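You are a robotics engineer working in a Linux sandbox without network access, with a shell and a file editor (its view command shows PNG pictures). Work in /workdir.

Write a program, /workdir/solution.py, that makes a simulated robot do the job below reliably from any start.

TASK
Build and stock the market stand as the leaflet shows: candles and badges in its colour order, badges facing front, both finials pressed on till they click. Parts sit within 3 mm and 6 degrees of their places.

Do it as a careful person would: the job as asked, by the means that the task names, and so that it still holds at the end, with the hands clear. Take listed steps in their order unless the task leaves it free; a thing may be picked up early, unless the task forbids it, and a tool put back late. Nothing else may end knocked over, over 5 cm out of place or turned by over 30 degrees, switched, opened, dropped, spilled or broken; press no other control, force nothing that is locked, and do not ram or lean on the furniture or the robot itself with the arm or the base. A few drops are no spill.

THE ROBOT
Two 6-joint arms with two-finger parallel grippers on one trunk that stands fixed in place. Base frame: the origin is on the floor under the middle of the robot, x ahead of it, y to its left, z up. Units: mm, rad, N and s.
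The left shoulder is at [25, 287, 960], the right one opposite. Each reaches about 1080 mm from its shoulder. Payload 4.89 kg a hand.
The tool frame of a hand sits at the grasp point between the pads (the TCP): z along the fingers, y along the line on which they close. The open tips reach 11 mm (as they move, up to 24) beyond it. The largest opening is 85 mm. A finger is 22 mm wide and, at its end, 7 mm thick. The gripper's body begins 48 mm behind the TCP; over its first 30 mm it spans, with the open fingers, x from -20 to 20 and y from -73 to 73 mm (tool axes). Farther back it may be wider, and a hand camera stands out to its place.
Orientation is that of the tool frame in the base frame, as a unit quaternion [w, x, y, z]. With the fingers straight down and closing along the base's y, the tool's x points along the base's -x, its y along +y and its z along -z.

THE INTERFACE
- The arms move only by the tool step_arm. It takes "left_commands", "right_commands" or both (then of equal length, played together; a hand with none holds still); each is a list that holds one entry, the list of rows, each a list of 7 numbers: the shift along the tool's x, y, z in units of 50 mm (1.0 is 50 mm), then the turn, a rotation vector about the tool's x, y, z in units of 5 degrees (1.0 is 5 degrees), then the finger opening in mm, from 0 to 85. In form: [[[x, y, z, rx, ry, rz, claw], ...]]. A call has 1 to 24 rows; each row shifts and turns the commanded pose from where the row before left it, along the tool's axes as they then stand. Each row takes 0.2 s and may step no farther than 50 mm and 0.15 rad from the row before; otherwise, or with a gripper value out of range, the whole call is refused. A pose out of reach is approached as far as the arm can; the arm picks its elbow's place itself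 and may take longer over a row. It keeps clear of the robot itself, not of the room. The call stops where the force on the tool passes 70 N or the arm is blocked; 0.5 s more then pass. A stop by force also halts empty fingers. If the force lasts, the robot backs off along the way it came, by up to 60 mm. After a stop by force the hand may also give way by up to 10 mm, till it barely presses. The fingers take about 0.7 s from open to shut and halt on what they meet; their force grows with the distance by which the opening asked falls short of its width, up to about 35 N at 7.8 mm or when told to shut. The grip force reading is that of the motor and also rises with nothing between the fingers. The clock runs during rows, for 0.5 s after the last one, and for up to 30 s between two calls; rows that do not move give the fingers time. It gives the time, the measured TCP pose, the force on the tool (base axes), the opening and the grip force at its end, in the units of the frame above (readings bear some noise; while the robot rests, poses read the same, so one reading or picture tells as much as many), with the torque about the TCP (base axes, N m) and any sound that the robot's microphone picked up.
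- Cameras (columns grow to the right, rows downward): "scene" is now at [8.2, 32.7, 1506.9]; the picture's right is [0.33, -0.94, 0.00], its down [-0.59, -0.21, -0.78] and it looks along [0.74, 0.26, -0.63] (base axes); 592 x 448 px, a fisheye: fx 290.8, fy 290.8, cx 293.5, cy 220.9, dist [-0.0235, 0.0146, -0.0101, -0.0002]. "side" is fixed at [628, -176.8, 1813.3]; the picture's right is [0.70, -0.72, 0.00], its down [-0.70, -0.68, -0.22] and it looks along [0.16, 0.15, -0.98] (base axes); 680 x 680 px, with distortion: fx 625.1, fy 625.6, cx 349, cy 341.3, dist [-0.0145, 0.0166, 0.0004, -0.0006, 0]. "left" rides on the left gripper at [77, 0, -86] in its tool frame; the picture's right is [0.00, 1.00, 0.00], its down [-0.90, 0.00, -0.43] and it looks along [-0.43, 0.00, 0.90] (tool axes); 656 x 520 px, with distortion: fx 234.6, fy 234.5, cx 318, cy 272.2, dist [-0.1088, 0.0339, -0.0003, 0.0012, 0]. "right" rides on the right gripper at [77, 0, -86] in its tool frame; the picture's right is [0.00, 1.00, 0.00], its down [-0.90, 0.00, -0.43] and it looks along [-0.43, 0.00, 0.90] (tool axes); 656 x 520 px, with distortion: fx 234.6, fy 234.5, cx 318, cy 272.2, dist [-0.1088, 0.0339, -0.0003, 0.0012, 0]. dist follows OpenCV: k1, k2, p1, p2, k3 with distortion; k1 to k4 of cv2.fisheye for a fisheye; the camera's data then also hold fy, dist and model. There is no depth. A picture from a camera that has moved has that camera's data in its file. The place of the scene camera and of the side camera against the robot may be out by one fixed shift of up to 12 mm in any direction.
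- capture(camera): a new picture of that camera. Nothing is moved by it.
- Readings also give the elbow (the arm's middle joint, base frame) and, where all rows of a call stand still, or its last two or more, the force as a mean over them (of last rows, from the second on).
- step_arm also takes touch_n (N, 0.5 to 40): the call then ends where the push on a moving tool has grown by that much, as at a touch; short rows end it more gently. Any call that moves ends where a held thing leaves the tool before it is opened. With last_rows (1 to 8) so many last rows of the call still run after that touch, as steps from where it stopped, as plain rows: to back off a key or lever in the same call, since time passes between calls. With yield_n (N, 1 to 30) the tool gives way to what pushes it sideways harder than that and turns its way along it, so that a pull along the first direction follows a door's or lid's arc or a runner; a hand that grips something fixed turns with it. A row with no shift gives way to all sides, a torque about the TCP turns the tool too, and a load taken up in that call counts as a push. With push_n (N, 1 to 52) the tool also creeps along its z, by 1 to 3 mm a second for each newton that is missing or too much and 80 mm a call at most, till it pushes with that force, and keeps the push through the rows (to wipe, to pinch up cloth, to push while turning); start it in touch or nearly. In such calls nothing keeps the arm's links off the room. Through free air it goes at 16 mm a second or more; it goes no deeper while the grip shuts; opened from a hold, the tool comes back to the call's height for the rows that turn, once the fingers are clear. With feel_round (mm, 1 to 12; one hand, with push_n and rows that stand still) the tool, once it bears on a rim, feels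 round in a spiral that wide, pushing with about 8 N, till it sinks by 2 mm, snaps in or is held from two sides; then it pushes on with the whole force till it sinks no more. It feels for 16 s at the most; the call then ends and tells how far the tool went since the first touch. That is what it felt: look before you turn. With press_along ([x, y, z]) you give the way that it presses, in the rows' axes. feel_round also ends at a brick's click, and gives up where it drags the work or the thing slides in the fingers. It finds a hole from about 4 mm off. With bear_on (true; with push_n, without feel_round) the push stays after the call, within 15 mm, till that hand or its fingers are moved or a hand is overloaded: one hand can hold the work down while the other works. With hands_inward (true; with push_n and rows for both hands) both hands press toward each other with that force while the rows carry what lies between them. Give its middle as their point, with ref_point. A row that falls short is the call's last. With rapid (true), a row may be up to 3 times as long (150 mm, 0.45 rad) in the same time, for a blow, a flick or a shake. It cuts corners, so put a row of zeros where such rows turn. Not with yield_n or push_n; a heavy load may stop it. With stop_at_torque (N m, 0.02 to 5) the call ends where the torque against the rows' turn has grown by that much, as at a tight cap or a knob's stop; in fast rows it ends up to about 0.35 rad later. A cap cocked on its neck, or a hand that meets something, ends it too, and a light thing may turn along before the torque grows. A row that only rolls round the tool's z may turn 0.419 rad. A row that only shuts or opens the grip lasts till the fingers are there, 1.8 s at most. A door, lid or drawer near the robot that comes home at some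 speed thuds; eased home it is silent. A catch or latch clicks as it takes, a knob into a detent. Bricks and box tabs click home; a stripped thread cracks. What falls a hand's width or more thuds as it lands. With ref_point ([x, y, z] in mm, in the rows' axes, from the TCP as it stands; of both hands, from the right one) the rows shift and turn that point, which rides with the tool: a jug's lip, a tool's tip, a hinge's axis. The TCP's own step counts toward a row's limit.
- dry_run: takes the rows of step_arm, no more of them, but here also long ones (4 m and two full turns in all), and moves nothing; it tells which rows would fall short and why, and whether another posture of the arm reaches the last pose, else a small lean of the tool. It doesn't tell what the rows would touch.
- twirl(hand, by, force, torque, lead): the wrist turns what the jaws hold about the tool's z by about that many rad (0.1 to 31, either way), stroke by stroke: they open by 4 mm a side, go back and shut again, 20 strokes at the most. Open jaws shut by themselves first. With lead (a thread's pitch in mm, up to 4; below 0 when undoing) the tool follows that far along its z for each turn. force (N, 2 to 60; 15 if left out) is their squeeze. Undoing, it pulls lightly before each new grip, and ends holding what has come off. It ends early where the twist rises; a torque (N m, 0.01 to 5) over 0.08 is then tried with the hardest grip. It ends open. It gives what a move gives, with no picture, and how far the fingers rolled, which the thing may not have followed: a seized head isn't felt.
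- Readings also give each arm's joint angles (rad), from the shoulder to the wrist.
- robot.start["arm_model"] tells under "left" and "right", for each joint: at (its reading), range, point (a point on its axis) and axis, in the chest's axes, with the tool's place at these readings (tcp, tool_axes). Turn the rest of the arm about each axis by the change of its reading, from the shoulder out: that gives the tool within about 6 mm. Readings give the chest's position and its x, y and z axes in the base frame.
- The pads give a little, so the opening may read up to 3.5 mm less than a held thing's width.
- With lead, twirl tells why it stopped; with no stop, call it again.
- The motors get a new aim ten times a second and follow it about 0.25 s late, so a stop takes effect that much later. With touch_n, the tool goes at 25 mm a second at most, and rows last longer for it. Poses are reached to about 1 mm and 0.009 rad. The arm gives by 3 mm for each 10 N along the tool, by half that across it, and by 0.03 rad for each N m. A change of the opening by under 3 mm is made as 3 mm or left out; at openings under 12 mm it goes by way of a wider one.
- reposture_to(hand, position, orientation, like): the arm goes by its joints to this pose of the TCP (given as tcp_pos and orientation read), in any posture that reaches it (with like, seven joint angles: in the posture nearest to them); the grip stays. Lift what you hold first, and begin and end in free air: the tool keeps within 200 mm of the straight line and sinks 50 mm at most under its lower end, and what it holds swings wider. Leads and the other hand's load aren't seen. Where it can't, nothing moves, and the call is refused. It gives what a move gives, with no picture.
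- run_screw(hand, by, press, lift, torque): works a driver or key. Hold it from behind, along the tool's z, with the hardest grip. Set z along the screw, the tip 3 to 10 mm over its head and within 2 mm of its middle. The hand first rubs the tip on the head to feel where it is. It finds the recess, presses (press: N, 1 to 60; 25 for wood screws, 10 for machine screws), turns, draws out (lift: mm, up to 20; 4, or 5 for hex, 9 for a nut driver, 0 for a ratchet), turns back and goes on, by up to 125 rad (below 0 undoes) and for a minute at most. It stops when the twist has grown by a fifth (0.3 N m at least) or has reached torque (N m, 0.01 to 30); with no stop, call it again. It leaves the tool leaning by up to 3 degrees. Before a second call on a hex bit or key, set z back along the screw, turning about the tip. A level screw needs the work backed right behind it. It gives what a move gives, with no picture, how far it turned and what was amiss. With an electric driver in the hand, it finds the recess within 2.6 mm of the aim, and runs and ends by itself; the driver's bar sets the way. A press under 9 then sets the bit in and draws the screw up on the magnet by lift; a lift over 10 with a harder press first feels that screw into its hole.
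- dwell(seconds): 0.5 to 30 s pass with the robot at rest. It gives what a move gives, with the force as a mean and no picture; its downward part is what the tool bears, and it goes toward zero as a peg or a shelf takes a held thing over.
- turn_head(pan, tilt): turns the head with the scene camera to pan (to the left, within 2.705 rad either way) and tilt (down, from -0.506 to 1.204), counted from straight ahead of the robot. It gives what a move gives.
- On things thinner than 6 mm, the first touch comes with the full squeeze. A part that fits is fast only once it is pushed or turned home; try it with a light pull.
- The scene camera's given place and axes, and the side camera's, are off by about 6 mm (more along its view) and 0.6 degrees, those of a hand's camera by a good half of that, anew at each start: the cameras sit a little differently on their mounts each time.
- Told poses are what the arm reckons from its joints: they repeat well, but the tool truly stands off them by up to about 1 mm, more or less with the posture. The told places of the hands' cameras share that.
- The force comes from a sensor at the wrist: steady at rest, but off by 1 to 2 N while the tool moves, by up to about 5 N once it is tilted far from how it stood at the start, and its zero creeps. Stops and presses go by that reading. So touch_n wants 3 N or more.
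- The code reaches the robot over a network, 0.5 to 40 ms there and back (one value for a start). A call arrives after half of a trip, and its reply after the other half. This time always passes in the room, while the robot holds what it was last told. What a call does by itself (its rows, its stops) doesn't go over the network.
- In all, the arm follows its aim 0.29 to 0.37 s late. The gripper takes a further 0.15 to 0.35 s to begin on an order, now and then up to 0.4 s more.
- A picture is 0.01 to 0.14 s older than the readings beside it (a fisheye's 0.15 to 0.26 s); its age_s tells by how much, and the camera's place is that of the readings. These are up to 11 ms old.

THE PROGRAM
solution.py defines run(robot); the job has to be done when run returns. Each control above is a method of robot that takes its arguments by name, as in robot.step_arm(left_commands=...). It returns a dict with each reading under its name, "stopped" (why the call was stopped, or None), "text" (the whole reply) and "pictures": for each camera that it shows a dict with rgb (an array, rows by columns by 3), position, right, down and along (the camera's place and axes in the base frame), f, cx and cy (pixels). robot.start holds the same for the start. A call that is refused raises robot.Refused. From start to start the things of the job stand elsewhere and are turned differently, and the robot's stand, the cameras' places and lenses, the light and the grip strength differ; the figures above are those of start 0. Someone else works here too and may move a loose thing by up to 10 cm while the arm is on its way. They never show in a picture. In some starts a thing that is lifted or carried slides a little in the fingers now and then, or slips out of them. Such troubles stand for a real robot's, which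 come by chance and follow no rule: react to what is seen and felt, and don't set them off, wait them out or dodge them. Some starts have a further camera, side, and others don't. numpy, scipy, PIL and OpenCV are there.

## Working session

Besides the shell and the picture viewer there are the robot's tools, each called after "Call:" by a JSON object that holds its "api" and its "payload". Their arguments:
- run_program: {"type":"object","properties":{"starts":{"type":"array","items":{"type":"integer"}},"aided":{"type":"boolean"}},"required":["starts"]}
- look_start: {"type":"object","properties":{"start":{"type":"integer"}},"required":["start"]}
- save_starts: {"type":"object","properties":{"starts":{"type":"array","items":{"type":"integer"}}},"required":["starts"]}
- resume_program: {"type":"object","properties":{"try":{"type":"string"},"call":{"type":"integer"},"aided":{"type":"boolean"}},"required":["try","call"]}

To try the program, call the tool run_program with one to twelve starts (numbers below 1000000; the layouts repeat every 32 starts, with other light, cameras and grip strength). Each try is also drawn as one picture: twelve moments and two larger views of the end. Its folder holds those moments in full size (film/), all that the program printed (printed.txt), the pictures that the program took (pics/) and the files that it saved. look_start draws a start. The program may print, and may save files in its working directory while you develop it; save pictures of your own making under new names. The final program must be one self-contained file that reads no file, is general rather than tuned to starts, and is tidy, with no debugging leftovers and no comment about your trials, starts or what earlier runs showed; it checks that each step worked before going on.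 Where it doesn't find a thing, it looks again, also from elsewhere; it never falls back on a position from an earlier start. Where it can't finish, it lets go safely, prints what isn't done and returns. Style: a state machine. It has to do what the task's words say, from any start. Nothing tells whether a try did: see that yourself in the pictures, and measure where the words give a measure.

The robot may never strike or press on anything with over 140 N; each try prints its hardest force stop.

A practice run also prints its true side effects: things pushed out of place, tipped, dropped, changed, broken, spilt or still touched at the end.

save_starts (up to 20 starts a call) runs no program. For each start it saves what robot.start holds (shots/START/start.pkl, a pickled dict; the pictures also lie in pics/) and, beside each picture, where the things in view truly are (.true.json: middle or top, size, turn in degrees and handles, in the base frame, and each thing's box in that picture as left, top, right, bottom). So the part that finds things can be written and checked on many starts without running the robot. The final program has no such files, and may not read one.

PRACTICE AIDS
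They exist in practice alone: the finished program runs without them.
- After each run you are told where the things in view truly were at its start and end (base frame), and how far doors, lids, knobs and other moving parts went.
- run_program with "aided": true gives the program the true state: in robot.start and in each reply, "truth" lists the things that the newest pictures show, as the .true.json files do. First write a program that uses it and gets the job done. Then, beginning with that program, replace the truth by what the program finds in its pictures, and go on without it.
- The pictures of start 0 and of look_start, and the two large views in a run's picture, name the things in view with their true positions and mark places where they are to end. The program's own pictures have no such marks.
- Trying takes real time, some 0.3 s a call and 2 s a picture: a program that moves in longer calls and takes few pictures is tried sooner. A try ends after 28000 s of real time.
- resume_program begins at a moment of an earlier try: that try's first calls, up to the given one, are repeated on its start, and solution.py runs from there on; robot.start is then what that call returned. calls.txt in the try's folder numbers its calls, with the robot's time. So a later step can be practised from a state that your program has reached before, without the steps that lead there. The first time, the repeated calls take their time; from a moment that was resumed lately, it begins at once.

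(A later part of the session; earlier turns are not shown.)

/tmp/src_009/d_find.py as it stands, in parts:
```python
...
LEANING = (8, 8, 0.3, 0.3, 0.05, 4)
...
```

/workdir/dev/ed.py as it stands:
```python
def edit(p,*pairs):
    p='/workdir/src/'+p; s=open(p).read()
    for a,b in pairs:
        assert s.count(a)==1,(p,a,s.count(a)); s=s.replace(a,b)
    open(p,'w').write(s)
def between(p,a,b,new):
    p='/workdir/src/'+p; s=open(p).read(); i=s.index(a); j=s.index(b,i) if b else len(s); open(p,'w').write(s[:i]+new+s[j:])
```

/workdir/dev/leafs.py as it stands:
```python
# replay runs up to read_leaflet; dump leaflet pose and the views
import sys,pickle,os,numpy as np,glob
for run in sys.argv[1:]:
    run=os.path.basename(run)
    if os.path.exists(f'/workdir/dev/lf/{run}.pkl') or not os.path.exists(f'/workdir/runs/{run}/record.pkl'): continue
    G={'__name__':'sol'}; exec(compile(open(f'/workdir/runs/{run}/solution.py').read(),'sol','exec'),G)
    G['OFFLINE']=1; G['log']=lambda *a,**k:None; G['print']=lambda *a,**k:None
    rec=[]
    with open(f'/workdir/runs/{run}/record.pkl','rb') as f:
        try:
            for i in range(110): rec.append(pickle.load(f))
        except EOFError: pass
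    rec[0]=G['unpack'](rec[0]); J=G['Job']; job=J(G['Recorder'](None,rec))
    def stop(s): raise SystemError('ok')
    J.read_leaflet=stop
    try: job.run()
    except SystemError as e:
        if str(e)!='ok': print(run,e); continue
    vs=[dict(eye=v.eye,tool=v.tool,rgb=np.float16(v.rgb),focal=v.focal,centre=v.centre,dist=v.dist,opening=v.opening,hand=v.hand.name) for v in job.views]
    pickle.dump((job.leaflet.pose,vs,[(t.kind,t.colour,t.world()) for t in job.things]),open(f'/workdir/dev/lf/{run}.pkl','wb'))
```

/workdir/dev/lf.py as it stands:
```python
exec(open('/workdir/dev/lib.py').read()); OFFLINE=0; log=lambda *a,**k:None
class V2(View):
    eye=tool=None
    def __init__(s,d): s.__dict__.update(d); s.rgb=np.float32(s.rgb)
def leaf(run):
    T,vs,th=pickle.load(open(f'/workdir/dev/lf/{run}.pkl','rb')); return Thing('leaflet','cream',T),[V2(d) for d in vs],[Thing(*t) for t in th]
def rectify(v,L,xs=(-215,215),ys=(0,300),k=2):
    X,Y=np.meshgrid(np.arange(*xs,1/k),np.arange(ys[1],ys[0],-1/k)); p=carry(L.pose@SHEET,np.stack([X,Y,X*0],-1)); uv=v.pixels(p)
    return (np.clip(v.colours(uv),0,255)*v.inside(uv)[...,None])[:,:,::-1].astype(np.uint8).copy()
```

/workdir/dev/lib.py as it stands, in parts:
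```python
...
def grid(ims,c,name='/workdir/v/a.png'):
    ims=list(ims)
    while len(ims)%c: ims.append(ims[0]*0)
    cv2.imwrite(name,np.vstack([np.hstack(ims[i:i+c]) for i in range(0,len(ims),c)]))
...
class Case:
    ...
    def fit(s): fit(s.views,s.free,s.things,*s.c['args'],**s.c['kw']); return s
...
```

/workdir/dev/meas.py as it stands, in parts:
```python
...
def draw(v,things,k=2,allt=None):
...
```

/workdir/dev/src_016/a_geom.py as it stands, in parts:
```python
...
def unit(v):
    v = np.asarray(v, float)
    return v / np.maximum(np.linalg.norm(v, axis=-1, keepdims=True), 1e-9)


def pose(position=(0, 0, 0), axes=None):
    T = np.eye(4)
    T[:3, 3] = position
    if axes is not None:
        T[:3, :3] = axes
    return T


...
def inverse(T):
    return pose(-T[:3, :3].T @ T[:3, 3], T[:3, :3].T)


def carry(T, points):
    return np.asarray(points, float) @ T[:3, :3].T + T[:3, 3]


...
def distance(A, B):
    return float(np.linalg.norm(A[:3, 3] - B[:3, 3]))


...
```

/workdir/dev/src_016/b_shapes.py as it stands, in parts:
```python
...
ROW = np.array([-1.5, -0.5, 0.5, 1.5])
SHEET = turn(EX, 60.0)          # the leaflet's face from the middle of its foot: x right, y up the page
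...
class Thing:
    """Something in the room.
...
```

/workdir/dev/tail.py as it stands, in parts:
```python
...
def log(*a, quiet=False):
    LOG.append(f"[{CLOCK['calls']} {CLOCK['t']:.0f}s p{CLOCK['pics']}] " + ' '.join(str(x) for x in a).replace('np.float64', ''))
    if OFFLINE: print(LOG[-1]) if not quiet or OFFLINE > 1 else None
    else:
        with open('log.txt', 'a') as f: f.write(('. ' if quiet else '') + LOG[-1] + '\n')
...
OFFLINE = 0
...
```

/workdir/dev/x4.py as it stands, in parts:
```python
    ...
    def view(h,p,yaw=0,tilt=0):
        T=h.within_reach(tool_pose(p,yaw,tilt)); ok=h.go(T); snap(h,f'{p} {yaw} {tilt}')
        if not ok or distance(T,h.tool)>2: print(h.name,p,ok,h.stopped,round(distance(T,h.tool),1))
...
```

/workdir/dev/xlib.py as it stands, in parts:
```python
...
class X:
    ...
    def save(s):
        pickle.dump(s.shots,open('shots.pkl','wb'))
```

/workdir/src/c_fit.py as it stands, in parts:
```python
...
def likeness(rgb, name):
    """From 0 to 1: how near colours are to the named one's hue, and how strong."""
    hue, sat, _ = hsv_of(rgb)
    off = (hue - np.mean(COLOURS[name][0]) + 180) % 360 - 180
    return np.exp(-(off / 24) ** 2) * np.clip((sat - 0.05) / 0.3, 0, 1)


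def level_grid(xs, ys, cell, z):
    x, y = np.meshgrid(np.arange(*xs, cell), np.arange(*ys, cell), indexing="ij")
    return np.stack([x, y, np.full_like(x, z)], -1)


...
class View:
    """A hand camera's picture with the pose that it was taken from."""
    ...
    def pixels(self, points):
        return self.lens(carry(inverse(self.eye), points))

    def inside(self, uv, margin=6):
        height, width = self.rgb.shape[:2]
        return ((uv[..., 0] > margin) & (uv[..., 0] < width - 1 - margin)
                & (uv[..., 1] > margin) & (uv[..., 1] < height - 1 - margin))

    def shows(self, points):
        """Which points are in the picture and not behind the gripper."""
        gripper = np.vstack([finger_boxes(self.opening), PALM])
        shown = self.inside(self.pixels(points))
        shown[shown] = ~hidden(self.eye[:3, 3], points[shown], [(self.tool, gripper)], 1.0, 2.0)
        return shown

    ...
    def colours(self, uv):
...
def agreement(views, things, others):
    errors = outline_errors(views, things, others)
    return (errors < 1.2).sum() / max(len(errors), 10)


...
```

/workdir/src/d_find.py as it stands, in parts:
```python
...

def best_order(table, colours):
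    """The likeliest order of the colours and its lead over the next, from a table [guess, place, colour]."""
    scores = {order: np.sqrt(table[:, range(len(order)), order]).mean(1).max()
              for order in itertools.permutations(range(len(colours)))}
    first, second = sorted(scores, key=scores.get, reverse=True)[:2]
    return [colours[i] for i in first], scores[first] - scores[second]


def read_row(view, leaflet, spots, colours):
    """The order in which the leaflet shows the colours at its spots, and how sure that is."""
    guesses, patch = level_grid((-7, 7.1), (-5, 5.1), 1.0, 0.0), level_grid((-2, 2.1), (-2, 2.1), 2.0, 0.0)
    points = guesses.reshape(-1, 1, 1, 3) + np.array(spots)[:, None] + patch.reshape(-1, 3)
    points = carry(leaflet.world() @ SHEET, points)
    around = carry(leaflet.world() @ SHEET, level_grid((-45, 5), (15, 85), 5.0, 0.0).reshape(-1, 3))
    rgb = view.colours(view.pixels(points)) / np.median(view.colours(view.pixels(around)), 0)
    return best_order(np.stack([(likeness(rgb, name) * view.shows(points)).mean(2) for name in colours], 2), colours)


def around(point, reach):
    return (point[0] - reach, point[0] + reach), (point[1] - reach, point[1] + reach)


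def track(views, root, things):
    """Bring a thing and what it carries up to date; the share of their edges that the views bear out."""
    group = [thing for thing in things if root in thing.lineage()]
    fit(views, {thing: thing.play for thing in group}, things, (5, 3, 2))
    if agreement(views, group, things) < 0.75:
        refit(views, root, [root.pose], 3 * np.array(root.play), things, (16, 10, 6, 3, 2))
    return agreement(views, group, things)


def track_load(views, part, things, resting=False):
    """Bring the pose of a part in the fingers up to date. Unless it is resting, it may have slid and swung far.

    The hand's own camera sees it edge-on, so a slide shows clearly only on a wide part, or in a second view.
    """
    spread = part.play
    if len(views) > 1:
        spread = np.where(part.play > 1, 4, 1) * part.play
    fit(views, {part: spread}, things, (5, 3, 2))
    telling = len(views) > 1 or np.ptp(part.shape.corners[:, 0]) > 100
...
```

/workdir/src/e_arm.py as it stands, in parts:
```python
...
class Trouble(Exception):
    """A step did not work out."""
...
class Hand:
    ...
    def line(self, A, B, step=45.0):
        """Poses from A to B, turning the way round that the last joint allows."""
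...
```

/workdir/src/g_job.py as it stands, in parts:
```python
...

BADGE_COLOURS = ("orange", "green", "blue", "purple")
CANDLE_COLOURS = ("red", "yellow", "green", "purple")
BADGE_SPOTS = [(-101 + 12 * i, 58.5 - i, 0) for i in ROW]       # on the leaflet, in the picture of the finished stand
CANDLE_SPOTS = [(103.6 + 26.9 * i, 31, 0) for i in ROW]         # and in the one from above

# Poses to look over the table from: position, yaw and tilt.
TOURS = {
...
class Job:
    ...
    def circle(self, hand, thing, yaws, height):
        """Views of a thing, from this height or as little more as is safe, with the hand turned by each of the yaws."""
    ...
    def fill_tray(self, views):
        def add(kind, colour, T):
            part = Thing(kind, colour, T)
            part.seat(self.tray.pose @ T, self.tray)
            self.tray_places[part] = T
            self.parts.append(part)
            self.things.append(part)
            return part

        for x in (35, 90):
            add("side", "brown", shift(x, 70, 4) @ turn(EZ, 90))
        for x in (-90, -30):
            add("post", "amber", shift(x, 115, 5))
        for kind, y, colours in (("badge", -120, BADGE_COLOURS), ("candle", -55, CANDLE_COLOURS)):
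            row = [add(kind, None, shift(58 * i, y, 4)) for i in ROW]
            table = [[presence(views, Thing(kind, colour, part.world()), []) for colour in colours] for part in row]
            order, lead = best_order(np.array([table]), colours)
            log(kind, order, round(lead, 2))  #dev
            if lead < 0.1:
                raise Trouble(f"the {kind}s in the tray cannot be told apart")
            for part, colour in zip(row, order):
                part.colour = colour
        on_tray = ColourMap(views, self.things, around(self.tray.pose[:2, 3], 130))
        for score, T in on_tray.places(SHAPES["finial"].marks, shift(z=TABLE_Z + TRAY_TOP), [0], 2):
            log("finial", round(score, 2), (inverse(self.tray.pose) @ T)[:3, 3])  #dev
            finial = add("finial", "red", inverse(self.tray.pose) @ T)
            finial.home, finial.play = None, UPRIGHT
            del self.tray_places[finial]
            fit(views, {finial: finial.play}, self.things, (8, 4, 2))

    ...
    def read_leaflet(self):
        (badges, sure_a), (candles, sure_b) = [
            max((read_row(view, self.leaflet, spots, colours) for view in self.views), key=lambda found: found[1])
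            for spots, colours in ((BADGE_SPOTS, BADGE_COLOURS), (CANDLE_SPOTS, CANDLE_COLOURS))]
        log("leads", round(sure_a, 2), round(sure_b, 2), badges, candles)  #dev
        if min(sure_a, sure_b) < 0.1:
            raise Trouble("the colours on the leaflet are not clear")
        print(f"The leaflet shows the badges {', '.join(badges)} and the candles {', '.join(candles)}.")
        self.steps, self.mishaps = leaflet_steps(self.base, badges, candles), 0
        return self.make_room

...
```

View /workdir/v/a.png

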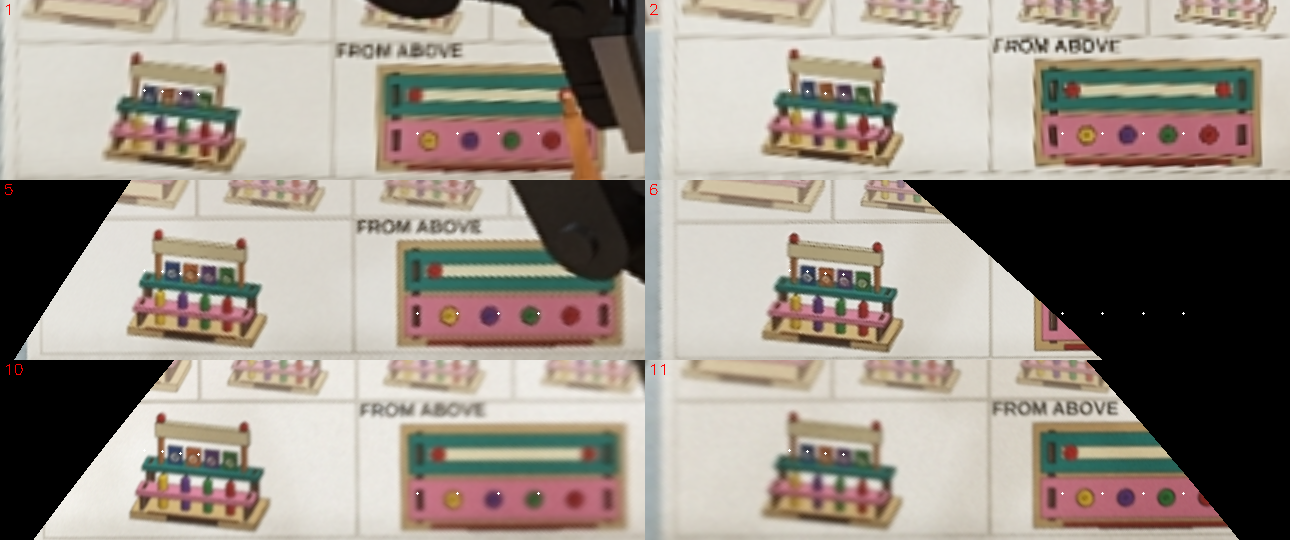

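```bash
cd /workdir; cat > /tmp/l2.py <<'E'
exec(open('/workdir/dev/lf.py').read())
L,vs,th=leaf('018_start174'); ims=[]
for i in (1,2,5,10):
    v=vs[i]; v.hand=None; ims.append(draw(v,[L],k=1))
grid(ims,2)
L,vs,th=leaf('018_start178'); v=max(vs,key=lambda v:read_row(v,L,BADGE_SPOTS,BADGE_COLOURS)[1]+read_row(v,L,CANDLE_SPOTS,CANDLE_COLOURS)[1])
im=rectify(v,L,xs=(-170,190),ys=(0,100),k=4)
for x in range(-160,190,20): cv2.line(im,((x+170)*4,0),((x+170)*4,400),(0,0,0) if x%100==0 else (150,150,150)); cv2.putText(im,str(x),((x+170)*4+2,12),0,.4,(0,0,255))
for y in range(0,100,20): cv2.line(im,(0,(100-y)*4),(1440,(100-y)*4),(150,150,150)); cv2.putText(im,str(y),(2,(100-y)*4-2),0,.4,(0,0,255))
for x,y,_ in BADGE_SPOTS+CANDLE_SPOTS: cv2.circle(im,(int((x+170)*4),int((100-y)*4)),2,(255,255,255),-1)
cv2.imwrite('v/b.png',im)
E
python /tmp/l2.py
```

```text
(no output)
```

View /workdir/v/a.png

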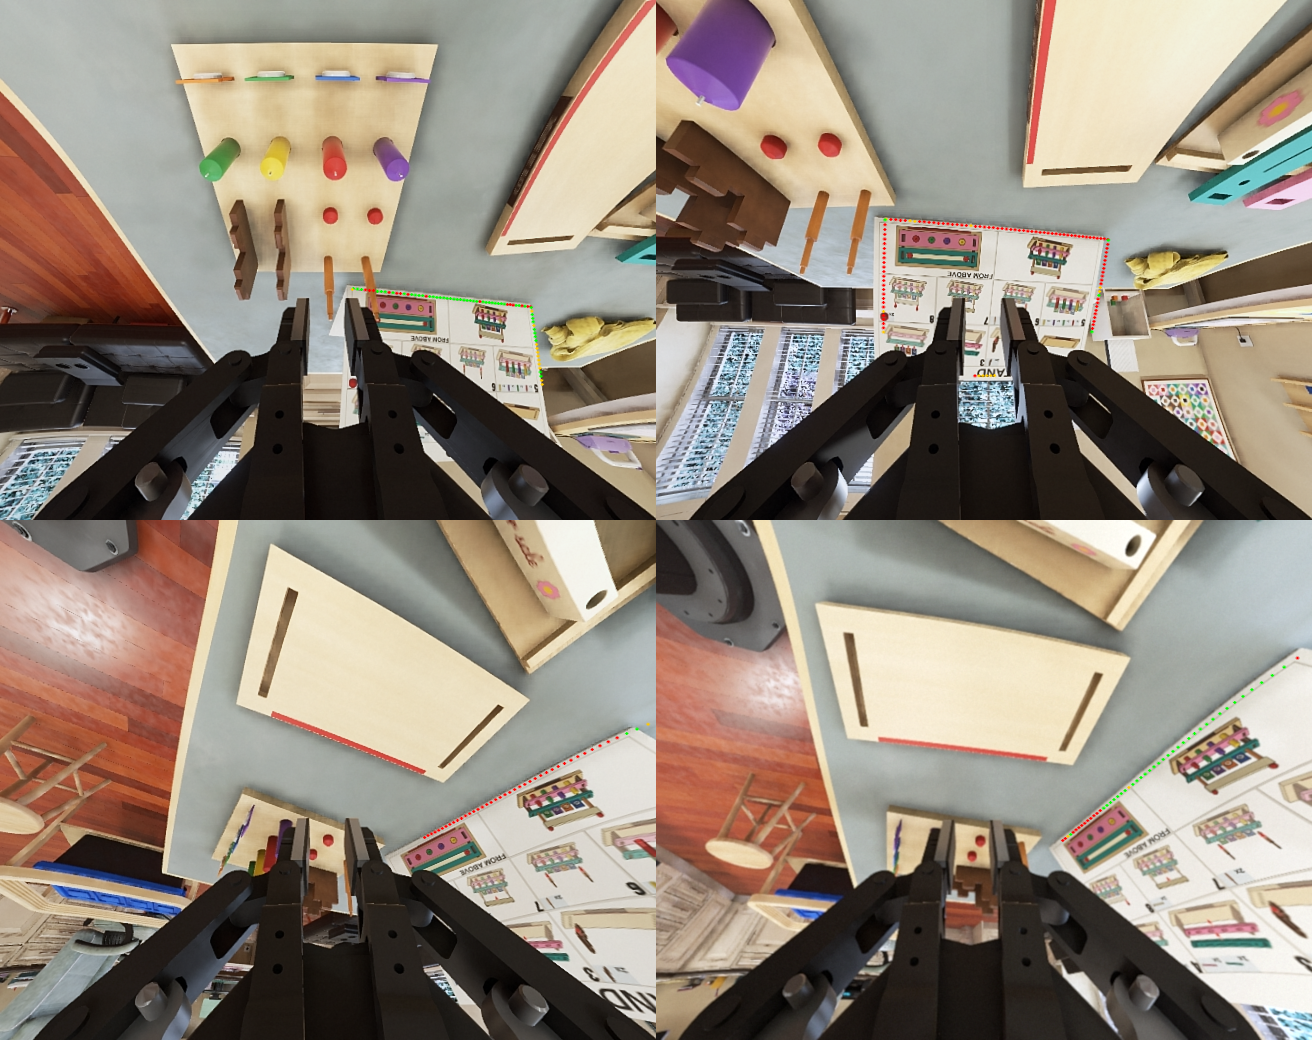

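View /workdir/v/b.png

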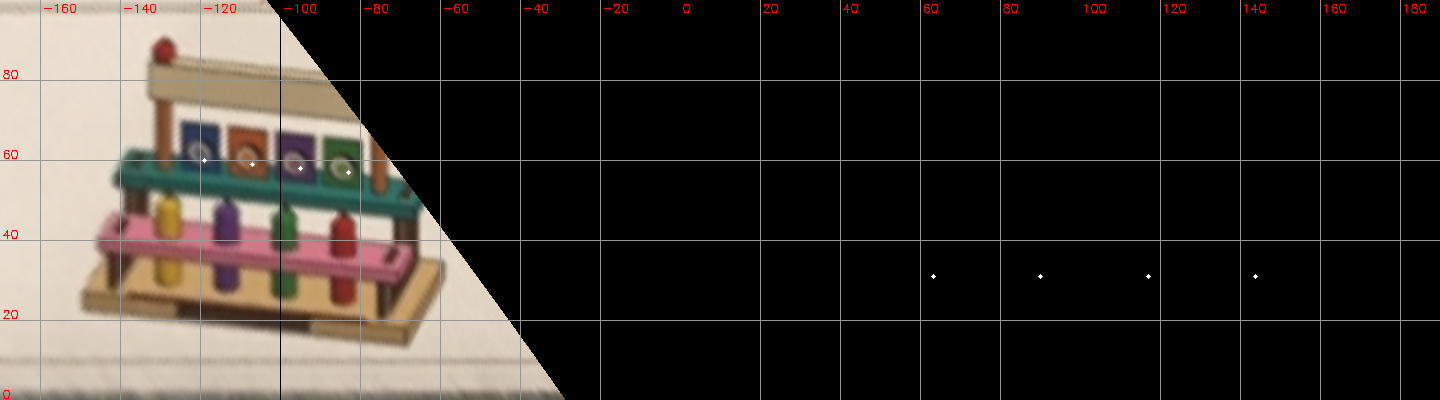

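```bash
cd /workdir; cat > /tmp/l3.py <<'E'
exec(open('/workdir/dev/lf.py').read())
ims=[]
for run in ('018_start172','018_start170'):
    L,vs,th=leaf(run); v=vs[2]
    im=rectify(v,L,xs=(-170,190),ys=(0,100),k=4)
    for x in range(-160,190,20): cv2.line(im,((x+170)*4,0),((x+170)*4,400),(0,0,0) if x%100==0 else (150,150,150)); cv2.putText(im,str(x),((x+170)*4+2,12),0,.4,(0,0,255))
    for y in range(0,100,20): cv2.line(im,(0,(100-y)*4),(1440,(100-y)*4),(150,150,150)); cv2.putText(im,str(y),(2,(100-y)*4-2),0,.4,(0,0,255))
    for x,y,_ in BADGE_SPOTS+CANDLE_SPOTS: cv2.circle(im,(int((x+170)*4),int((100-y)*4)),2,(255,255,255),-1)
    ims.append(im)
grid(ims,1)
E
python /tmp/l3.py; ls dev/lf | wc -l
```

```text
8
```

View /workdir/v/a.png

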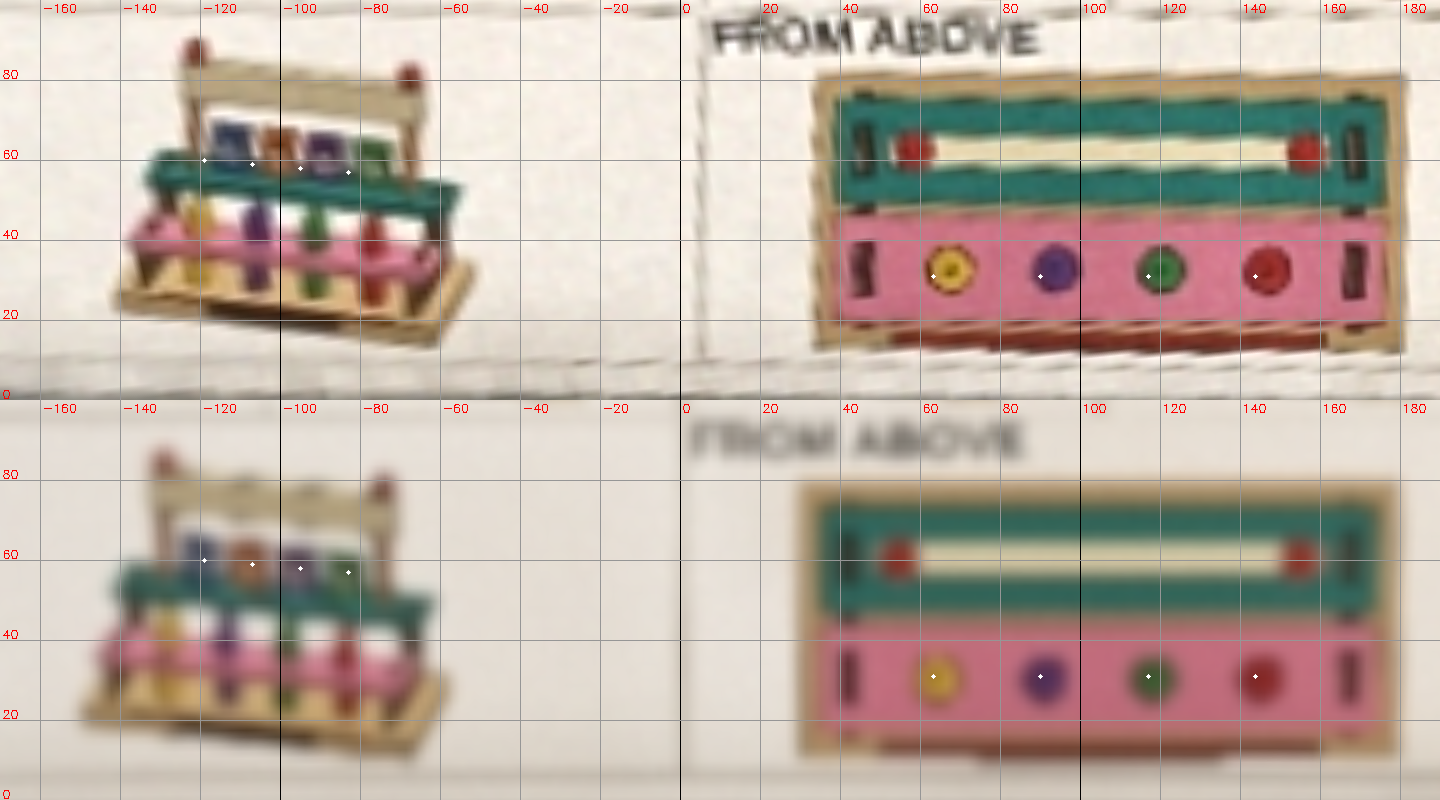

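```bash
cd /workdir; cat > /tmp/e3.py <<'E'
exec(open('dev/ed.py').read())
between('d_find.py','def best_order','def around','''def best_order(table, colours):
    """The likeliest order of the colours and its lead over the next, from a table [place, colour]."""
    scores = {order: np.sqrt(table[range(len(order)), order]).mean()
              for order in itertools.permutations(range(len(colours)))}
    first, second = sorted(scores, key=scores.get, reverse=True)[:2]
    return [colours[i] for i in first], scores[first] - scores[second]


class Figure:
    """A picture on the leaflet with a row of parts: their spots, the landmarks of each colour, and bare paper."""

    def __init__(self, colours, spots, paper, **landmarks):
        self.colours, self.spots, self.paper, self.landmarks = colours, spots, paper, landmarks

    def glance(self, view, leaflet):
        """How well a view shows the landmarks, and the table [place, colour] of the row that lies among them."""
        def sample(points, shifts):
            world = carry(leaflet.world() @ SHEET, shifts.reshape(-1, 1, 3) + np.pad(points, ((0, 0), (0, 1))))
            return view.colours(view.pixels(world)) * view.shows(world)[..., None]

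        shifts = level_grid((-24, 25), (-12, 13), 1.0, 0.0).reshape(-1, 3)
        paper = sample(self.paper, shifts)
        white = np.percentile(paper, 85, axis=(0, 1)) + 1
        fits = [likeness(sample(points, shifts) / white, name).mean(1) for name, points in self.landmarks.items()]
        fits = np.prod(fits, 0) * (np.minimum((paper / white).min(2), 1) ** 3).mean(1)
        row = sample(self.spots, shifts[fits.argmax()] + level_grid((-3, 4), (-3, 4), 1.5, 0.0)) / white
        return fits.max(), np.stack([likeness(row, name).mean(0) for name in self.colours], 1)

    def read(self, views, leaflet):
        """The order of the colours, and how sure that is. The two views that show it best have to agree."""
        glances = sorted((self.glance(view, leaflet) for view in views), key=lambda glance: -glance[0])[:2]
        (order, lead), (other, other_lead) = [best_order(table, self.colours) for _, table in glances]
        log("figure", [round(float(g[0]), 2) for g in glances], round(lead, 2), round(other_lead, 2), order, other == order)  #dev
        return order, max(lead, other_lead) if order == other and glances[0][0] > 0.15 else 0.0


BADGE_FIGURE = Figure(          # the finished stand
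    ("orange", "green", "blue", "purple"), [(-102 + 11.9 * i, 60.5 - 1.15 * i) for i in ROW],
    paper=[(-139, 72), (-65, 68), (-102, 86), (-149, 52), (-56, 48), (-120, 87), (-84, 84)],
    red=[(-129, 84), (-74.5, 78)],
    teal=[(x, 49.5 - 0.11 * (x + 100)) for x in (-138, -120, -106, -91, -66)],
    pink=[(x, 34 - 0.1 * (x + 100)) for x in (-135, -120, -106, -91, -77)])
CANDLE_FIGURE = Figure(         # the stand from above
    ("red", "yellow", "green", "purple"), [(104.5 + 26.9 * i, 30.3) for i in ROW],
    paper=[(22, 30), (22, 60), (186, 30), (186, 60), (110, 86), (160, 86)],
    red=[(x + dx, 60.3) for x in (54.5, 154.5) for dx in (-2, 2)],
    teal=[(x, y) for x in (60, 105, 150) for y in (51, 69)],
    pink=[(104.5 + 26.9 * i, 30.3) for i in range(-2, 3)])


''')
between('g_job.py','BADGE_COLOURS =','# Poses to look over','')
edit('g_job.py',('(("badge", -120, BADGE_COLOURS), ("candle", -55, CANDLE_COLOURS))','(("badge", -120, BADGE_FIGURE.colours), ("candle", -55, CANDLE_FIGURE.colours))'),
('best_order(np.array([table]), colours)','best_order(np.array(table), colours)'))
between('g_job.py','        (badges, sure_a), (candles, sure_b) = [','        if min(sure_a','''        fit(self.views, {self.leaflet: LEANING}, self.things, (12, 8, 4, 2))
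        (badges, sure_a), (candles, sure_b) = [figure.read(self.views, self.leaflet)
                                               for figure in (BADGE_FIGURE, CANDLE_FIGURE)]
''')
E
python /tmp/e3.py; cat > dev/lf.py <<'E'
exec(open('/workdir/dev/lib.py').read()); OFFLINE=0; log=lambda *a,**k:None
class H0: pass
def mk(d):
    v=View.__new__(View); v.hand=H0(); v.hand.mount=inverse(d['tool'])@d['eye']; v.told_tool=d['tool']; v.wobble=np.zeros(6); v.rgb=np.float32(d['rgb'])
    for k in ('focal','centre','dist','opening'): setattr(v,k,d[k])
    return v
def leaf(run):
    T,vs,th=pickle.load(open(f'/workdir/dev/lf/{run}.pkl','rb')); th=[Thing(*t) for t in th]; return th[2],[mk(d) for d in vs],th
def rectify(v,L,xs=(-215,215),ys=(0,300),k=2):
    X,Y=np.meshgrid(np.arange(*xs,1/k),np.arange(ys[1],ys[0],-1/k)); p=carry(L.pose@SHEET,np.stack([X,Y,X*0],-1)); uv=v.pixels(p)
    return (np.clip(v.colours(uv),0,255)*v.inside(uv)[...,None])[:,:,::-1].astype(np.uint8).copy()
E
cat > /tmp/l4.py <<'E'
exec(open('/workdir/dev/lf.py').read())
TRUE={BADGE_FIGURE:'blue orange purple green'.split(),CANDLE_FIGURE:'yellow purple green red'.split()}
for f in sorted(glob.glob('dev/lf/*.pkl'))[int(sys.argv[1])::int(sys.argv[2])]:
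    run=os.path.basename(f)[:-4]; L,vs,th=leaf(run); p=L.pose; fit(vs,{L:LEANING},th,(12,8,4,2)); s=f'{run[9:]} d{distance(p,L.pose):.0f} a{agreement(vs,[L],th):.2f}'
    for F in TRUE:
        g=sorted(((*F.glance(v,L),i) for i,v in enumerate(vs)),key=lambda g:-g[0])[:3]; s+=' |'
        for q,t,i in g:
            o,l=best_order(t,F.colours); s+=f" {i}:{q*100:.0f}/{l*100:.0f}"+'X'*(o!=TRUE[F])
    print(s,flush=True)
E
time python /tmp/l4.py 0 1
```

```text
101 d5 a0.97 | 10:49/35 5:42/28 2:36/26 | 10:35/24 2:32/21 3:31/7
102 d5 a1.00 | 6:31/29 2:15/20 1:12/23 | 10:32/20 5:30/11 2:27/15
104 d6 a0.98 | 6:39/27 10:38/33 5:37/25 | 3:29/10 2:28/20 10:27/18
106 d4 a0.99 | 2:34/31 6:33/32 1:26/25 | 2:34/33 10:33/24 5:30/33
132 d3 a0.98 | 6:33/25 2:28/30 1:14/18 | 2:38/35 10:37/37 11:37/36
133 d8 a0.96 | 10:38/34 5:34/32 2:33/32 | 2:30/29 3:28/19 10:27/19
134 d4 a0.99 | 6:29/29 0:21/16 2:18/17 | 5:28/16 10:27/17 1:25/10
135 d7 a0.99 | 5:39/33 2:35/26 6:35/30 | 2:36/26 10:35/28 8:31/7
170 d7 a0.99 | 6:13/14 2:12/18 5:9/27 | 10:28/27 5:26/11 2:25/14
172 d4 a0.94 | 2:27/26 6:25/25 1:20/21 | 11:37/36 2:36/37 1:34/24
174 d8 a0.94 | 10:38/29 6:38/34 5:30/29 | 2:26/34 10:19/13 8:6/3
178 d3 a0.98 | 11:34/34 10:29/28 2:26/15 | 2:29/8 8:25/1 10:4/0X
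real	0m26.433s
user	0m13.985s
sys	0m0.434s
```

```bash
cd /workdir; for i in $(seq 57); do pgrep -f leafs.py >/dev/null || break; sleep 10; done; ls dev/lf | wc -l; cat /tmp/lf1.txt /tmp/lf2.txt | tail -5
```

```text
72
```

```bash
cd /workdir; python /tmp/l4.py 0 2 > /tmp/a.txt & python /tmp/l4.py 1 2 > /tmp/b.txt; wait; sort /tmp/a.txt /tmp/b.txt
```

```text
101 d5 a0.97 | 10:49/35 5:42/28 2:36/26 | 10:35/24 2:32/21 3:31/7
102 d5 a1.00 | 6:31/29 2:15/20 1:12/23 | 10:32/20 5:30/11 2:27/15
104 d6 a0.98 | 6:39/27 10:38/33 5:37/25 | 3:29/10 2:28/20 10:27/18
106 d4 a0.99 | 2:34/31 6:33/32 1:26/25 | 2:34/33 10:33/24 5:30/33
109 d7 a0.95 | 5:41/26 6:35/30 2:35/25 | 2:34/25 3:31/11 8:21/2
111 d8 a0.98 | 5:30/23 6:18/16 11:13/21 | 10:30/26 8:23/8 2:19/2
112 d4 a0.96 | 5:40/29 6:34/26 2:15/16 | 10:40/31 8:37/18 2:24/18
113 d1 a0.97 | 6:36/28 11:30/29 5:20/15 | 10:30/23 2:29/15 8:28/11
114 d5 a0.98 | 11:31/33 10:27/27 5:21/18 | 8:26/6 2:25/5 3:5/3
115 d6 a0.98 | 5:39/32 2:33/28 6:32/31 | 2:30/35 3:30/20 10:24/15
116 d7 a0.98 | 6:35/31 11:29/28 5:21/22 | 8:30/25 10:29/18 2:28/22
117 d2 a0.99 | 6:34/32 5:27/34 2:21/22 | 2:33/34 10:27/18 5:27/25
118 d6 a0.99 | 5:37/30 2:29/23 6:28/24 | 2:29/27 10:26/22 8:23/9
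119 d5 a0.99 | 2:26/21 6:25/19 1:21/17 | 5:33/25 2:32/22 11:31/32
120 d6 a0.98 | 6:36/30 2:36/29 5:35/32 | 2:37/27 10:29/17 8:24/1
121 d4 a0.95 | 5:36/36 2:34/35 6:33/33 | 2:39/38 10:35/19 0:35/26
122 d3 a0.99 | 6:45/35 10:44/36 5:36/31 | 2:31/26 8:28/19 10:4/12
123 d7 a0.96 | 6:33/25 5:29/20 11:27/25 | 10:32/24 2:27/29 8:22/17
124 d8 a0.95 | 10:46/34 6:42/30 2:41/28 | 2:32/21 10:29/14 8:29/3
125 d6 a0.99 | 5:37/32 6:29/27 2:23/28 | 10:33/33 2:28/27 8:24/16
126 d4 a0.98 | 5:33/23 11:31/26 2:24/11 | 10:31/21 2:31/21 8:31/13
127 d3 a0.99 | 6:43/36 5:43/37 2:42/34 | 2:40/33 10:32/15 8:30/10
128 d1 a0.98 | 2:29/22 0:23/23 1:23/23 | 11:31/31 2:31/20 10:31/19
129 d2 a0.97 | 5:39/31 2:37/29 1:25/21 | 2:29/24 10:29/24 11:28/31
130 d7 a0.93 | 10:41/31 2:34/24 5:27/19 | 2:31/23 10:25/10 7:16/1
131 d2 a0.94 | 2:41/30 6:39/32 10:38/28 | 2:32/27 3:24/12 8:24/1X
132 d3 a0.98 | 6:33/25 2:28/30 1:14/18 | 2:38/35 10:37/37 11:37/36
133 d8 a0.96 | 10:38/34 5:34/32 2:33/32 | 2:30/29 3:28/19 10:27/19
134 d4 a0.99 | 6:29/29 0:21/16 2:18/17 | 5:28/16 10:27/17 1:25/10
135 d7 a0.99 | 5:39/33 2:35/26 6:35/30 | 2:36/26 10:35/28 8:31/7
136 d7 a0.97 | 6:32/21 10:31/28 5:28/19 | 10:25/21 3:24/3 2:24/11
137 d2 a0.96 | 5:29/27 2:28/24 11:18/17 | 10:37/26 2:32/38 1:31/22
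138 d10 a0.98 | 2:41/26 6:39/31 0:34/28 | 2:40/30 10:35/20 8:29/2
139 d7 a0.98 | 5:47/35 2:40/29 6:40/33 | 2:38/35 10:36/22 8:35/15
140 d3 a0.98 | 2:31/27 6:30/29 0:23/20 | 11:39/36 2:39/38 10:37/30
141 d3 a0.96 | 5:43/22 2:38/22 6:35/24 | 2:30/20 10:27/13 3:27/6
142 d7 a0.99 | 10:43/35 6:40/33 5:35/31 | 2:29/27 8:25/18 10:8/23
143 d6 a0.98 | 5:36/28 6:23/20 2:8/14 | 10:27/22 5:21/6 2:18/3
144 d2 a0.99 | 6:39/34 5:38/35 2:28/28 | 10:32/17 8:27/3 2:24/34
145 d1 a0.97 | 6:39/32 11:30/28 2:29/26 | 10:33/22 2:31/22 8:30/10
146 d5 a0.97 | 11:32/32 5:26/20 2:24/20 | 2:26/10 8:18/1X 3:5/9X
147 d2 a0.98 | 5:40/27 11:34/30 6:33/25 | 2:38/22 10:35/27 3:34/6
148 d5 a0.99 | 6:38/35 10:32/34 5:31/30 | 2:33/36 8:31/28 10:14/22
149 d3 a0.99 | 6:31/29 5:23/22 11:19/16 | 2:34/32 10:29/26 8:28/26
150 d5 a0.99 | 6:47/38 5:47/37 2:43/38 | 2:39/38 10:36/27 8:31/12
151 d8 a0.99 | 2:24/21 6:22/19 0:19/17 | 5:31/27 2:30/23 11:27/25
152 d7 a0.99 | 11:29/26 5:28/22 6:25/19 | 10:35/33 2:30/17 8:29/14
153 d6 a0.93 | 5:36/37 2:34/38 6:32/38 | 2:41/40 0:38/29 10:38/28
154 d5 a0.99 | 10:42/36 6:41/34 11:35/36 | 2:26/27 8:26/18 10:11/22
155 d2 a0.99 | 6:40/33 5:40/29 2:36/28 | 2:28/35 8:25/23 1:21/23
156 d1 a0.97 | 10:40/32 5:36/32 6:34/29 | 2:30/21 10:25/2 8:21/0X
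157 d7 a0.99 | 5:38/35 2:36/29 6:34/31 | 1:36/25 2:35/36 10:32/24
160 d3 a0.98 | 2:36/31 6:36/31 0:36/27 | 2:36/28 11:32/30 10:28/18
161 d2 a0.98 | 5:42/33 2:38/30 0:33/24 | 2:33/25 11:32/29 10:30/25
162 d6 a0.95 | 2:45/35 10:39/32 6:36/32 | 2:36/34 8:28/5 10:24/10
163 d6 a0.94 | 2:42/24 6:36/28 10:32/22 | 2:29/10 3:25/3 8:20/3
164 d7 a0.97 | 5:5/15 2:4/11 6:4/4 | 11:28/33 10:27/36 5:26/18
165 d3 a0.98 | 10:49/34 6:45/31 5:44/32 | 2:34/32 3:33/23 10:32/32
166 d3 a1.00 | 6:39/31 0:24/20 2:23/18 | 10:33/28 5:31/17 2:31/21
167 d9 a0.94 | 5:36/30 6:29/26 2:27/25 | 2:31/20 10:30/29 5:16/7
168 d3 a0.97 | 5:35/26 10:33/30 6:32/25 | 2:26/18 10:25/19 8:21/6
169 d5 a0.94 | 11:40/30 5:36/34 2:36/30 | 10:46/36 1:40/25 2:39/39
170 d7 a0.99 | 6:13/14 2:12/18 5:9/27 | 10:28/27 5:26/11 2:25/14
171 d7 a0.98 | 5:39/34 2:38/28 6:35/28 | 2:35/34 10:27/15 8:26/7
172 d4 a0.94 | 2:27/26 6:25/25 1:20/21 | 11:37/36 2:36/37 1:34/24
173 d7 a0.94 | 5:51/34 2:46/34 6:43/35 | 2:37/35 3:34/25 7:25/14
174 d8 a0.94 | 10:38/29 6:38/34 5:30/29 | 2:26/34 10:19/13 8:6/3
175 d4 a0.99 | 5:36/26 6:29/21 11:16/15 | 10:24/20 5:24/17 2:23/15
176 d2 a0.95 | 5:37/32 6:37/30 2:26/24 | 10:32/12 2:25/27 8:25/0
177 d2 a0.97 | 6:37/32 2:31/29 5:28/25 | 2:32/31 10:29/21 8:26/10
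178 d3 a0.98 | 11:34/34 10:29/28 2:26/15 | 2:29/8 8:25/1 10:4/0X
179 d2 a0.97 | 5:40/33 2:36/29 6:34/31 | 2:32/33 3:31/22 10:30/27
```

```bash
cd /workdir; cat > /tmp/l5.py <<'E'
exec(open('/workdir/dev/lf.py').read())
ims=[]
for n,i in eval(sys.argv[1]):
    run=os.path.basename(glob.glob(f'dev/lf/*start{n}.pkl')[0])[:-4]; L,vs,th=leaf(run); fit(vs,{L:LEANING},th,(12,8,4,2))
    im=rectify(vs[i],L,xs=(-170,190),ys=(0,100),k=2); cv2.putText(im,f'{n}:{i}',(3,14),0,.5,(0,0,255)); ims.append(im)
    print(n,i,CANDLE_FIGURE.glance(vs[i],L)[1].round(1).tolist())
grid(ims,2)
E
python /tmp/l5.py "[(146,2),(146,8),(114,2),(114,8),(164,5),(164,2),(163,2),(111,2)]" | sed 's/0\.\([0-9]\)[0-9]*/.\1/g'
```

```text
146 2 [[.1, .6, .0, .0], [.0, .0, .0, .2], [.0, .3, .1, .0], [1.0, .0, .0, .0]]
146 8 [[.2, .4, .0, .0], [.1, .0, .0, .0], [.1, .5, .0, .0], [1.0, .0, .0, .0]]
114 2 [[.1, .5, .0, .0], [.0, .0, .0, .1], [.0, .4, .0, .0], [1.0, .0, .0, .0]]
114 8 [[.2, .5, .0, .0], [.0, .0, .0, .1], [.1, .3, .0, .0], [1.0, .0, .0, .0]]
164 5 [[.1, .7, .0, .0], [.0, .0, .0, .5], [.0, .3, .2, .0], [1.0, .0, .0, .0]]
164 2 [[.1, .7, .0, .0], [.0, .0, .0, .4], [.0, .2, .2, .0], [1.0, .0, .0, .0]]
163 2 [[.1, .6, .0, .0], [.0, .0, .0, .3], [.0, .4, .0, .0], [1.0, .0, .0, .0]]
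111 2 [[.2, .5, .0, .0], [.1, .0, .0, .1], [.1, .4, .0, .0], [1.0, .0, .0, .0]]
```

View /workdir/v/a.png

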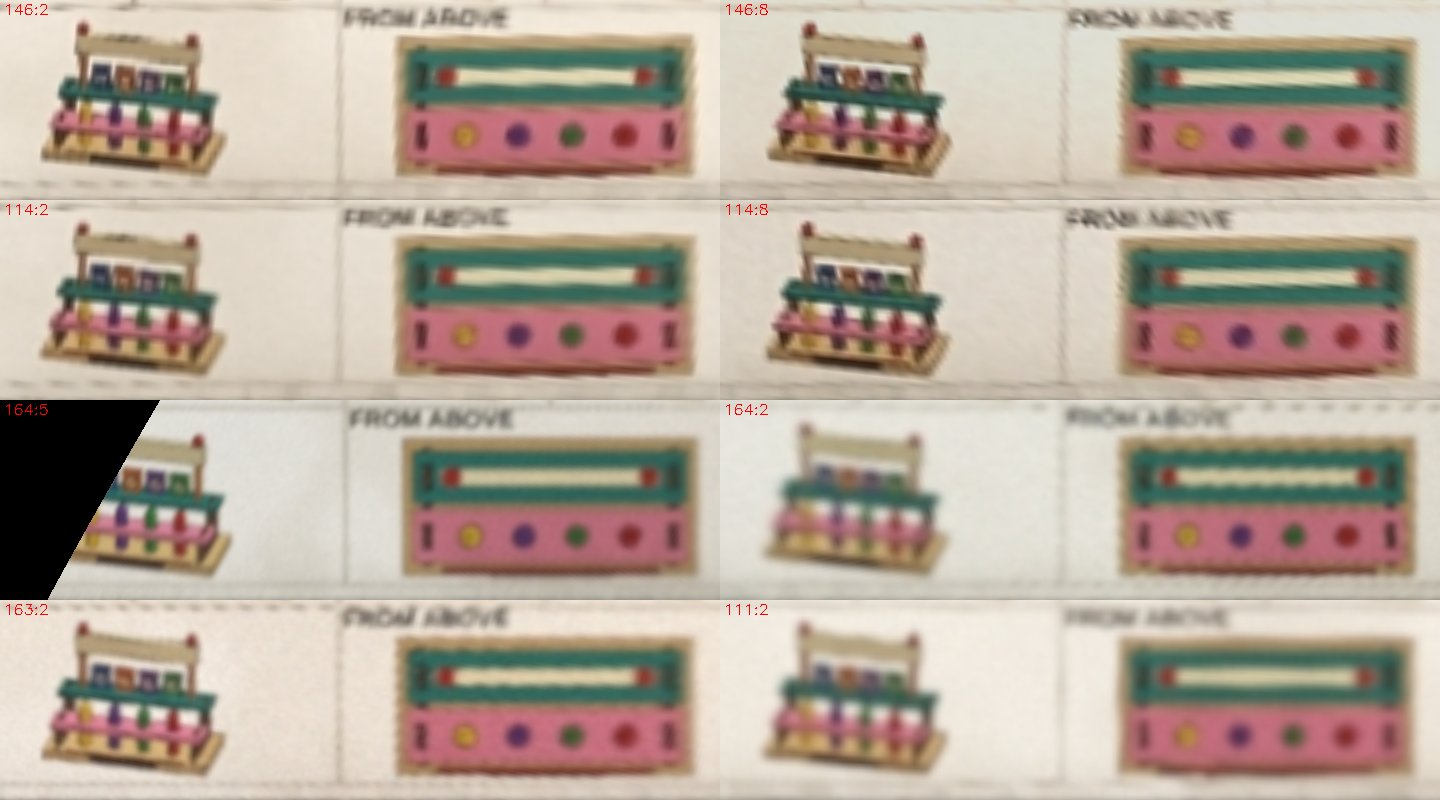

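```bash
cd /workdir; cat > /tmp/e4.py <<'E'
exec(open('dev/ed.py').read())
between('d_find.py','def best_order','BADGE_FIGURE =','''def best_order(table, colours):
    """The likeliest order of the colours, its score and its lead over the next, from a table [place, colour]."""
    scores = {order: table[range(len(order)), order].sum() for order in itertools.permutations(range(len(colours)))}
    first, second = sorted(scores, key=scores.get, reverse=True)[:2]
    return [colours[i] for i in first], scores[first], scores[first] - scores[second]


class Figure:
    """A picture on the leaflet with a row of parts: their spots, bare paper, and the landmarks of each colour."""

    INKS = {"red": (0.6, 0.16, 0.19), "orange": (0.66, 0.36, 0.22), "yellow": (0.78, 0.62, 0.22),
            "green": (0.25, 0.42, 0.26), "blue": (0.2, 0.28, 0.47), "purple": (0.37, 0.23, 0.46)}

    def __init__(self, colours, spots, paper, **landmarks):
        self.colours, self.spots, self.paper, self.landmarks = colours, spots, paper, landmarks

    def glance(self, view, leaflet):
        """How well a view shows the landmarks, and the colours of the row that lies among them."""
        def sample(points, shifts):
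            world = carry(leaflet.world() @ SHEET, shifts.reshape(-1, 1, 3) + np.pad(points, ((0, 0), (0, 1))))
            return view.colours(view.pixels(world)) * view.shows(world)[..., None]

        shifts = level_grid((-24, 25), (-12, 13), 1.0, 0.0).reshape(-1, 3)
        paper = sample(self.paper, shifts)
        white = np.percentile(paper, 85, axis=(0, 1)) + 1
        fits = [likeness(sample(points, shifts) / white, name).mean(1) for name, points in self.landmarks.items()]
        fits = np.prod(fits, 0) * (np.minimum((paper / white).min(2), 1) ** 3).mean(1)
        row = sample(self.spots, shifts[fits.argmax()] + level_grid((-3, 4), (-3, 4), 1.5, 0.0)) / white
        return fits.max() * row.any(2).all(), row.mean(0)

    def read(self, views, leaflet):
        """The order of the colours, where the two views that show it best are clear about it and agree; else None."""
        def pattern(rgb):
            return unit(np.ravel(rgb - np.mean(rgb, 0))).reshape(-1, 3)

        inks, orders = pattern([self.INKS[name] for name in self.colours]), []
        for _, row in sorted((self.glance(view, leaflet) for view in views), key=lambda glance: -glance[0])[:2]:
            order, score, lead = best_order(pattern(row) @ inks.T, self.colours)
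            log("figure", round(float(_), 2), round(score, 2), round(lead, 2), order)  #dev
            orders.append(order if score > 0.85 and lead > 0.02 else None)
        return orders[0] if orders[0] == orders[1] else None


''')
edit('g_job.py',('order, lead = best_order(np.array(table), colours)','order, _, lead = best_order(np.sqrt(table), colours)'),
('            if lead < 0.1:','            if lead < 0.4:'))
between('g_job.py','        (badges, sure_a), (candles, sure_b) = [','            raise Trouble("the colours on','''        badges, candles = [figure.read(self.views, self.leaflet) for figure in (BADGE_FIGURE, CANDLE_FIGURE)]
        if not (badges and candles):
''')
E
python /tmp/e4.py; sed -n 20,50p src/a_geom.py; cat > /tmp/l4.py <<'E'
exec(open('/workdir/dev/lf.py').read())
TRUE={BADGE_FIGURE:'blue orange purple green'.split(),CANDLE_FIGURE:'yellow purple green red'.split()}
pat=lambda rgb:unit(np.ravel(rgb-np.mean(rgb,0))).reshape(-1,3); out=[]
for f in sorted(glob.glob('dev/lf/*.pkl'))[int(sys.argv[1])::2]:
    run=os.path.basename(f)[:-4]; L,vs,th=leaf(run); p=L.pose; fit(vs,{L:LEANING},th,(12,8,4,2))
    for k,F in enumerate(TRUE):
        g=sorted(((*F.glance(v,L),i) for i,v in enumerate(vs)),key=lambda g:-g[0])
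        for rank,(q,row,i) in enumerate(g):
            o,s,l=best_order(pat(row)@pat([F.INKS[n] for n in F.colours]).T,F.colours); out.append([int(run[9:]),k,rank,i,q,s,l,o==TRUE[F],*row.ravel()])
np.save(f'/tmp/lf{sys.argv[1]}.npy',out)
E
python /tmp/l4.py 0 & python /tmp/l4.py 1; wait; cat > /tmp/l6.py <<'E'
import numpy as np
np.set_printoptions(suppress=True,precision=2,linewidth=200)
A=np.vstack([np.load(f'/tmp/lf{i}.npy') for i in (0,1)])
for k in (0,1):
    B=A[(A[:,1]==k)&(A[:,2]<2)]; print(k,len(B),B[:,7].mean(),'score',np.percentile(B[:,5],[0,5,50]),'lead',np.percentile(B[:,6],[0,5,50])); print(B[:,8:].mean(0).reshape(4,3))
    print(B[np.argsort(B[:,5])[:3],:8])
    W=A[(A[:,1]==k)&(A[:,7]==0)&(A[:,4]>0)]; print('wrong',len(W)); print(W[np.argsort(-W[:,5])[:5],:8])
E
python /tmp/l6.py
```

```text
    return v / np.maximum(np.linalg.norm(v, axis=-1, keepdims=True), 1e-9)


def pose(position=(0, 0, 0), axes=None):
    T = np.eye(4)
    T[:3, 3] = position
    if axes is not None:
        T[:3, :3] = axes
    return T


def shift(x=0.0, y=0.0, z=0.0):
    return pose((x, y, z))


def spin(vector):
    """Rotation matrix of a rotation vector in rad."""
    return cv2.Rodrigues(np.asarray(vector, float))[0]


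def turn(axis, degrees):
    return pose(axes=spin(np.asarray(axis, float) * np.radians(degrees)))


def rotvec(R):
    return Rotation.from_matrix(R[:3, :3]).as_rotvec()


def inverse(T):
    return pose(-T[:3, :3].T @ T[:3, 3], T[:3, :3].T)

0 144 1.0 score [0.91 0.96 0.99] lead [0.08 0.09 0.13]
[[0.33 0.36 0.44]
 [0.58 0.4  0.31]
 [0.41 0.35 0.42]
 [0.36 0.44 0.34]]
[[135.     0.     1.     2.     0.35   0.91   0.09   1.  ]
 [177.     0.     1.     2.     0.31   0.93   0.12   1.  ]
 [132.     0.     1.     2.     0.28   0.94   0.09   1.  ]]
wrong 8
[[112.     0.     5.     3.     0.     0.88   0.09   0.  ]
 [117.     0.     5.     0.     0.     0.86   0.13   0.  ]
 [128.     0.     5.     8.     0.     0.38   0.03   0.  ]
 [170.     0.     5.     3.     0.     0.34   0.03   0.  ]
 [175.     0.     5.     0.     0.     0.32   0.02   0.  ]]
1 144 1.0 score [0.96 0.98 0.99] lead [0.2  0.22 0.25]
[[0.73 0.55 0.26]
 [0.38 0.22 0.39]
 [0.31 0.37 0.25]
 [0.56 0.2  0.21]]
[[162.     1.     1.     8.     0.28   0.96   0.21   1.  ]
 [114.     1.     0.     8.     0.26   0.97   0.21   1.  ]
 [178.     1.     1.     8.     0.25   0.97   0.21   1.  ]]
wrong 5
[[151.     1.     4.     7.     0.     0.65   0.09   0.  ]
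 [145.     1.     4.     7.     0.     0.6    0.01   0.  ]
 [114.     1.     3.     9.     0.     0.56   0.     0.  ]
 [171.     1.     6.     7.     0.     0.55   0.01   0.  ]
 [154.     1.     2.     7.     0.     0.43   0.02   0.  ]]
```

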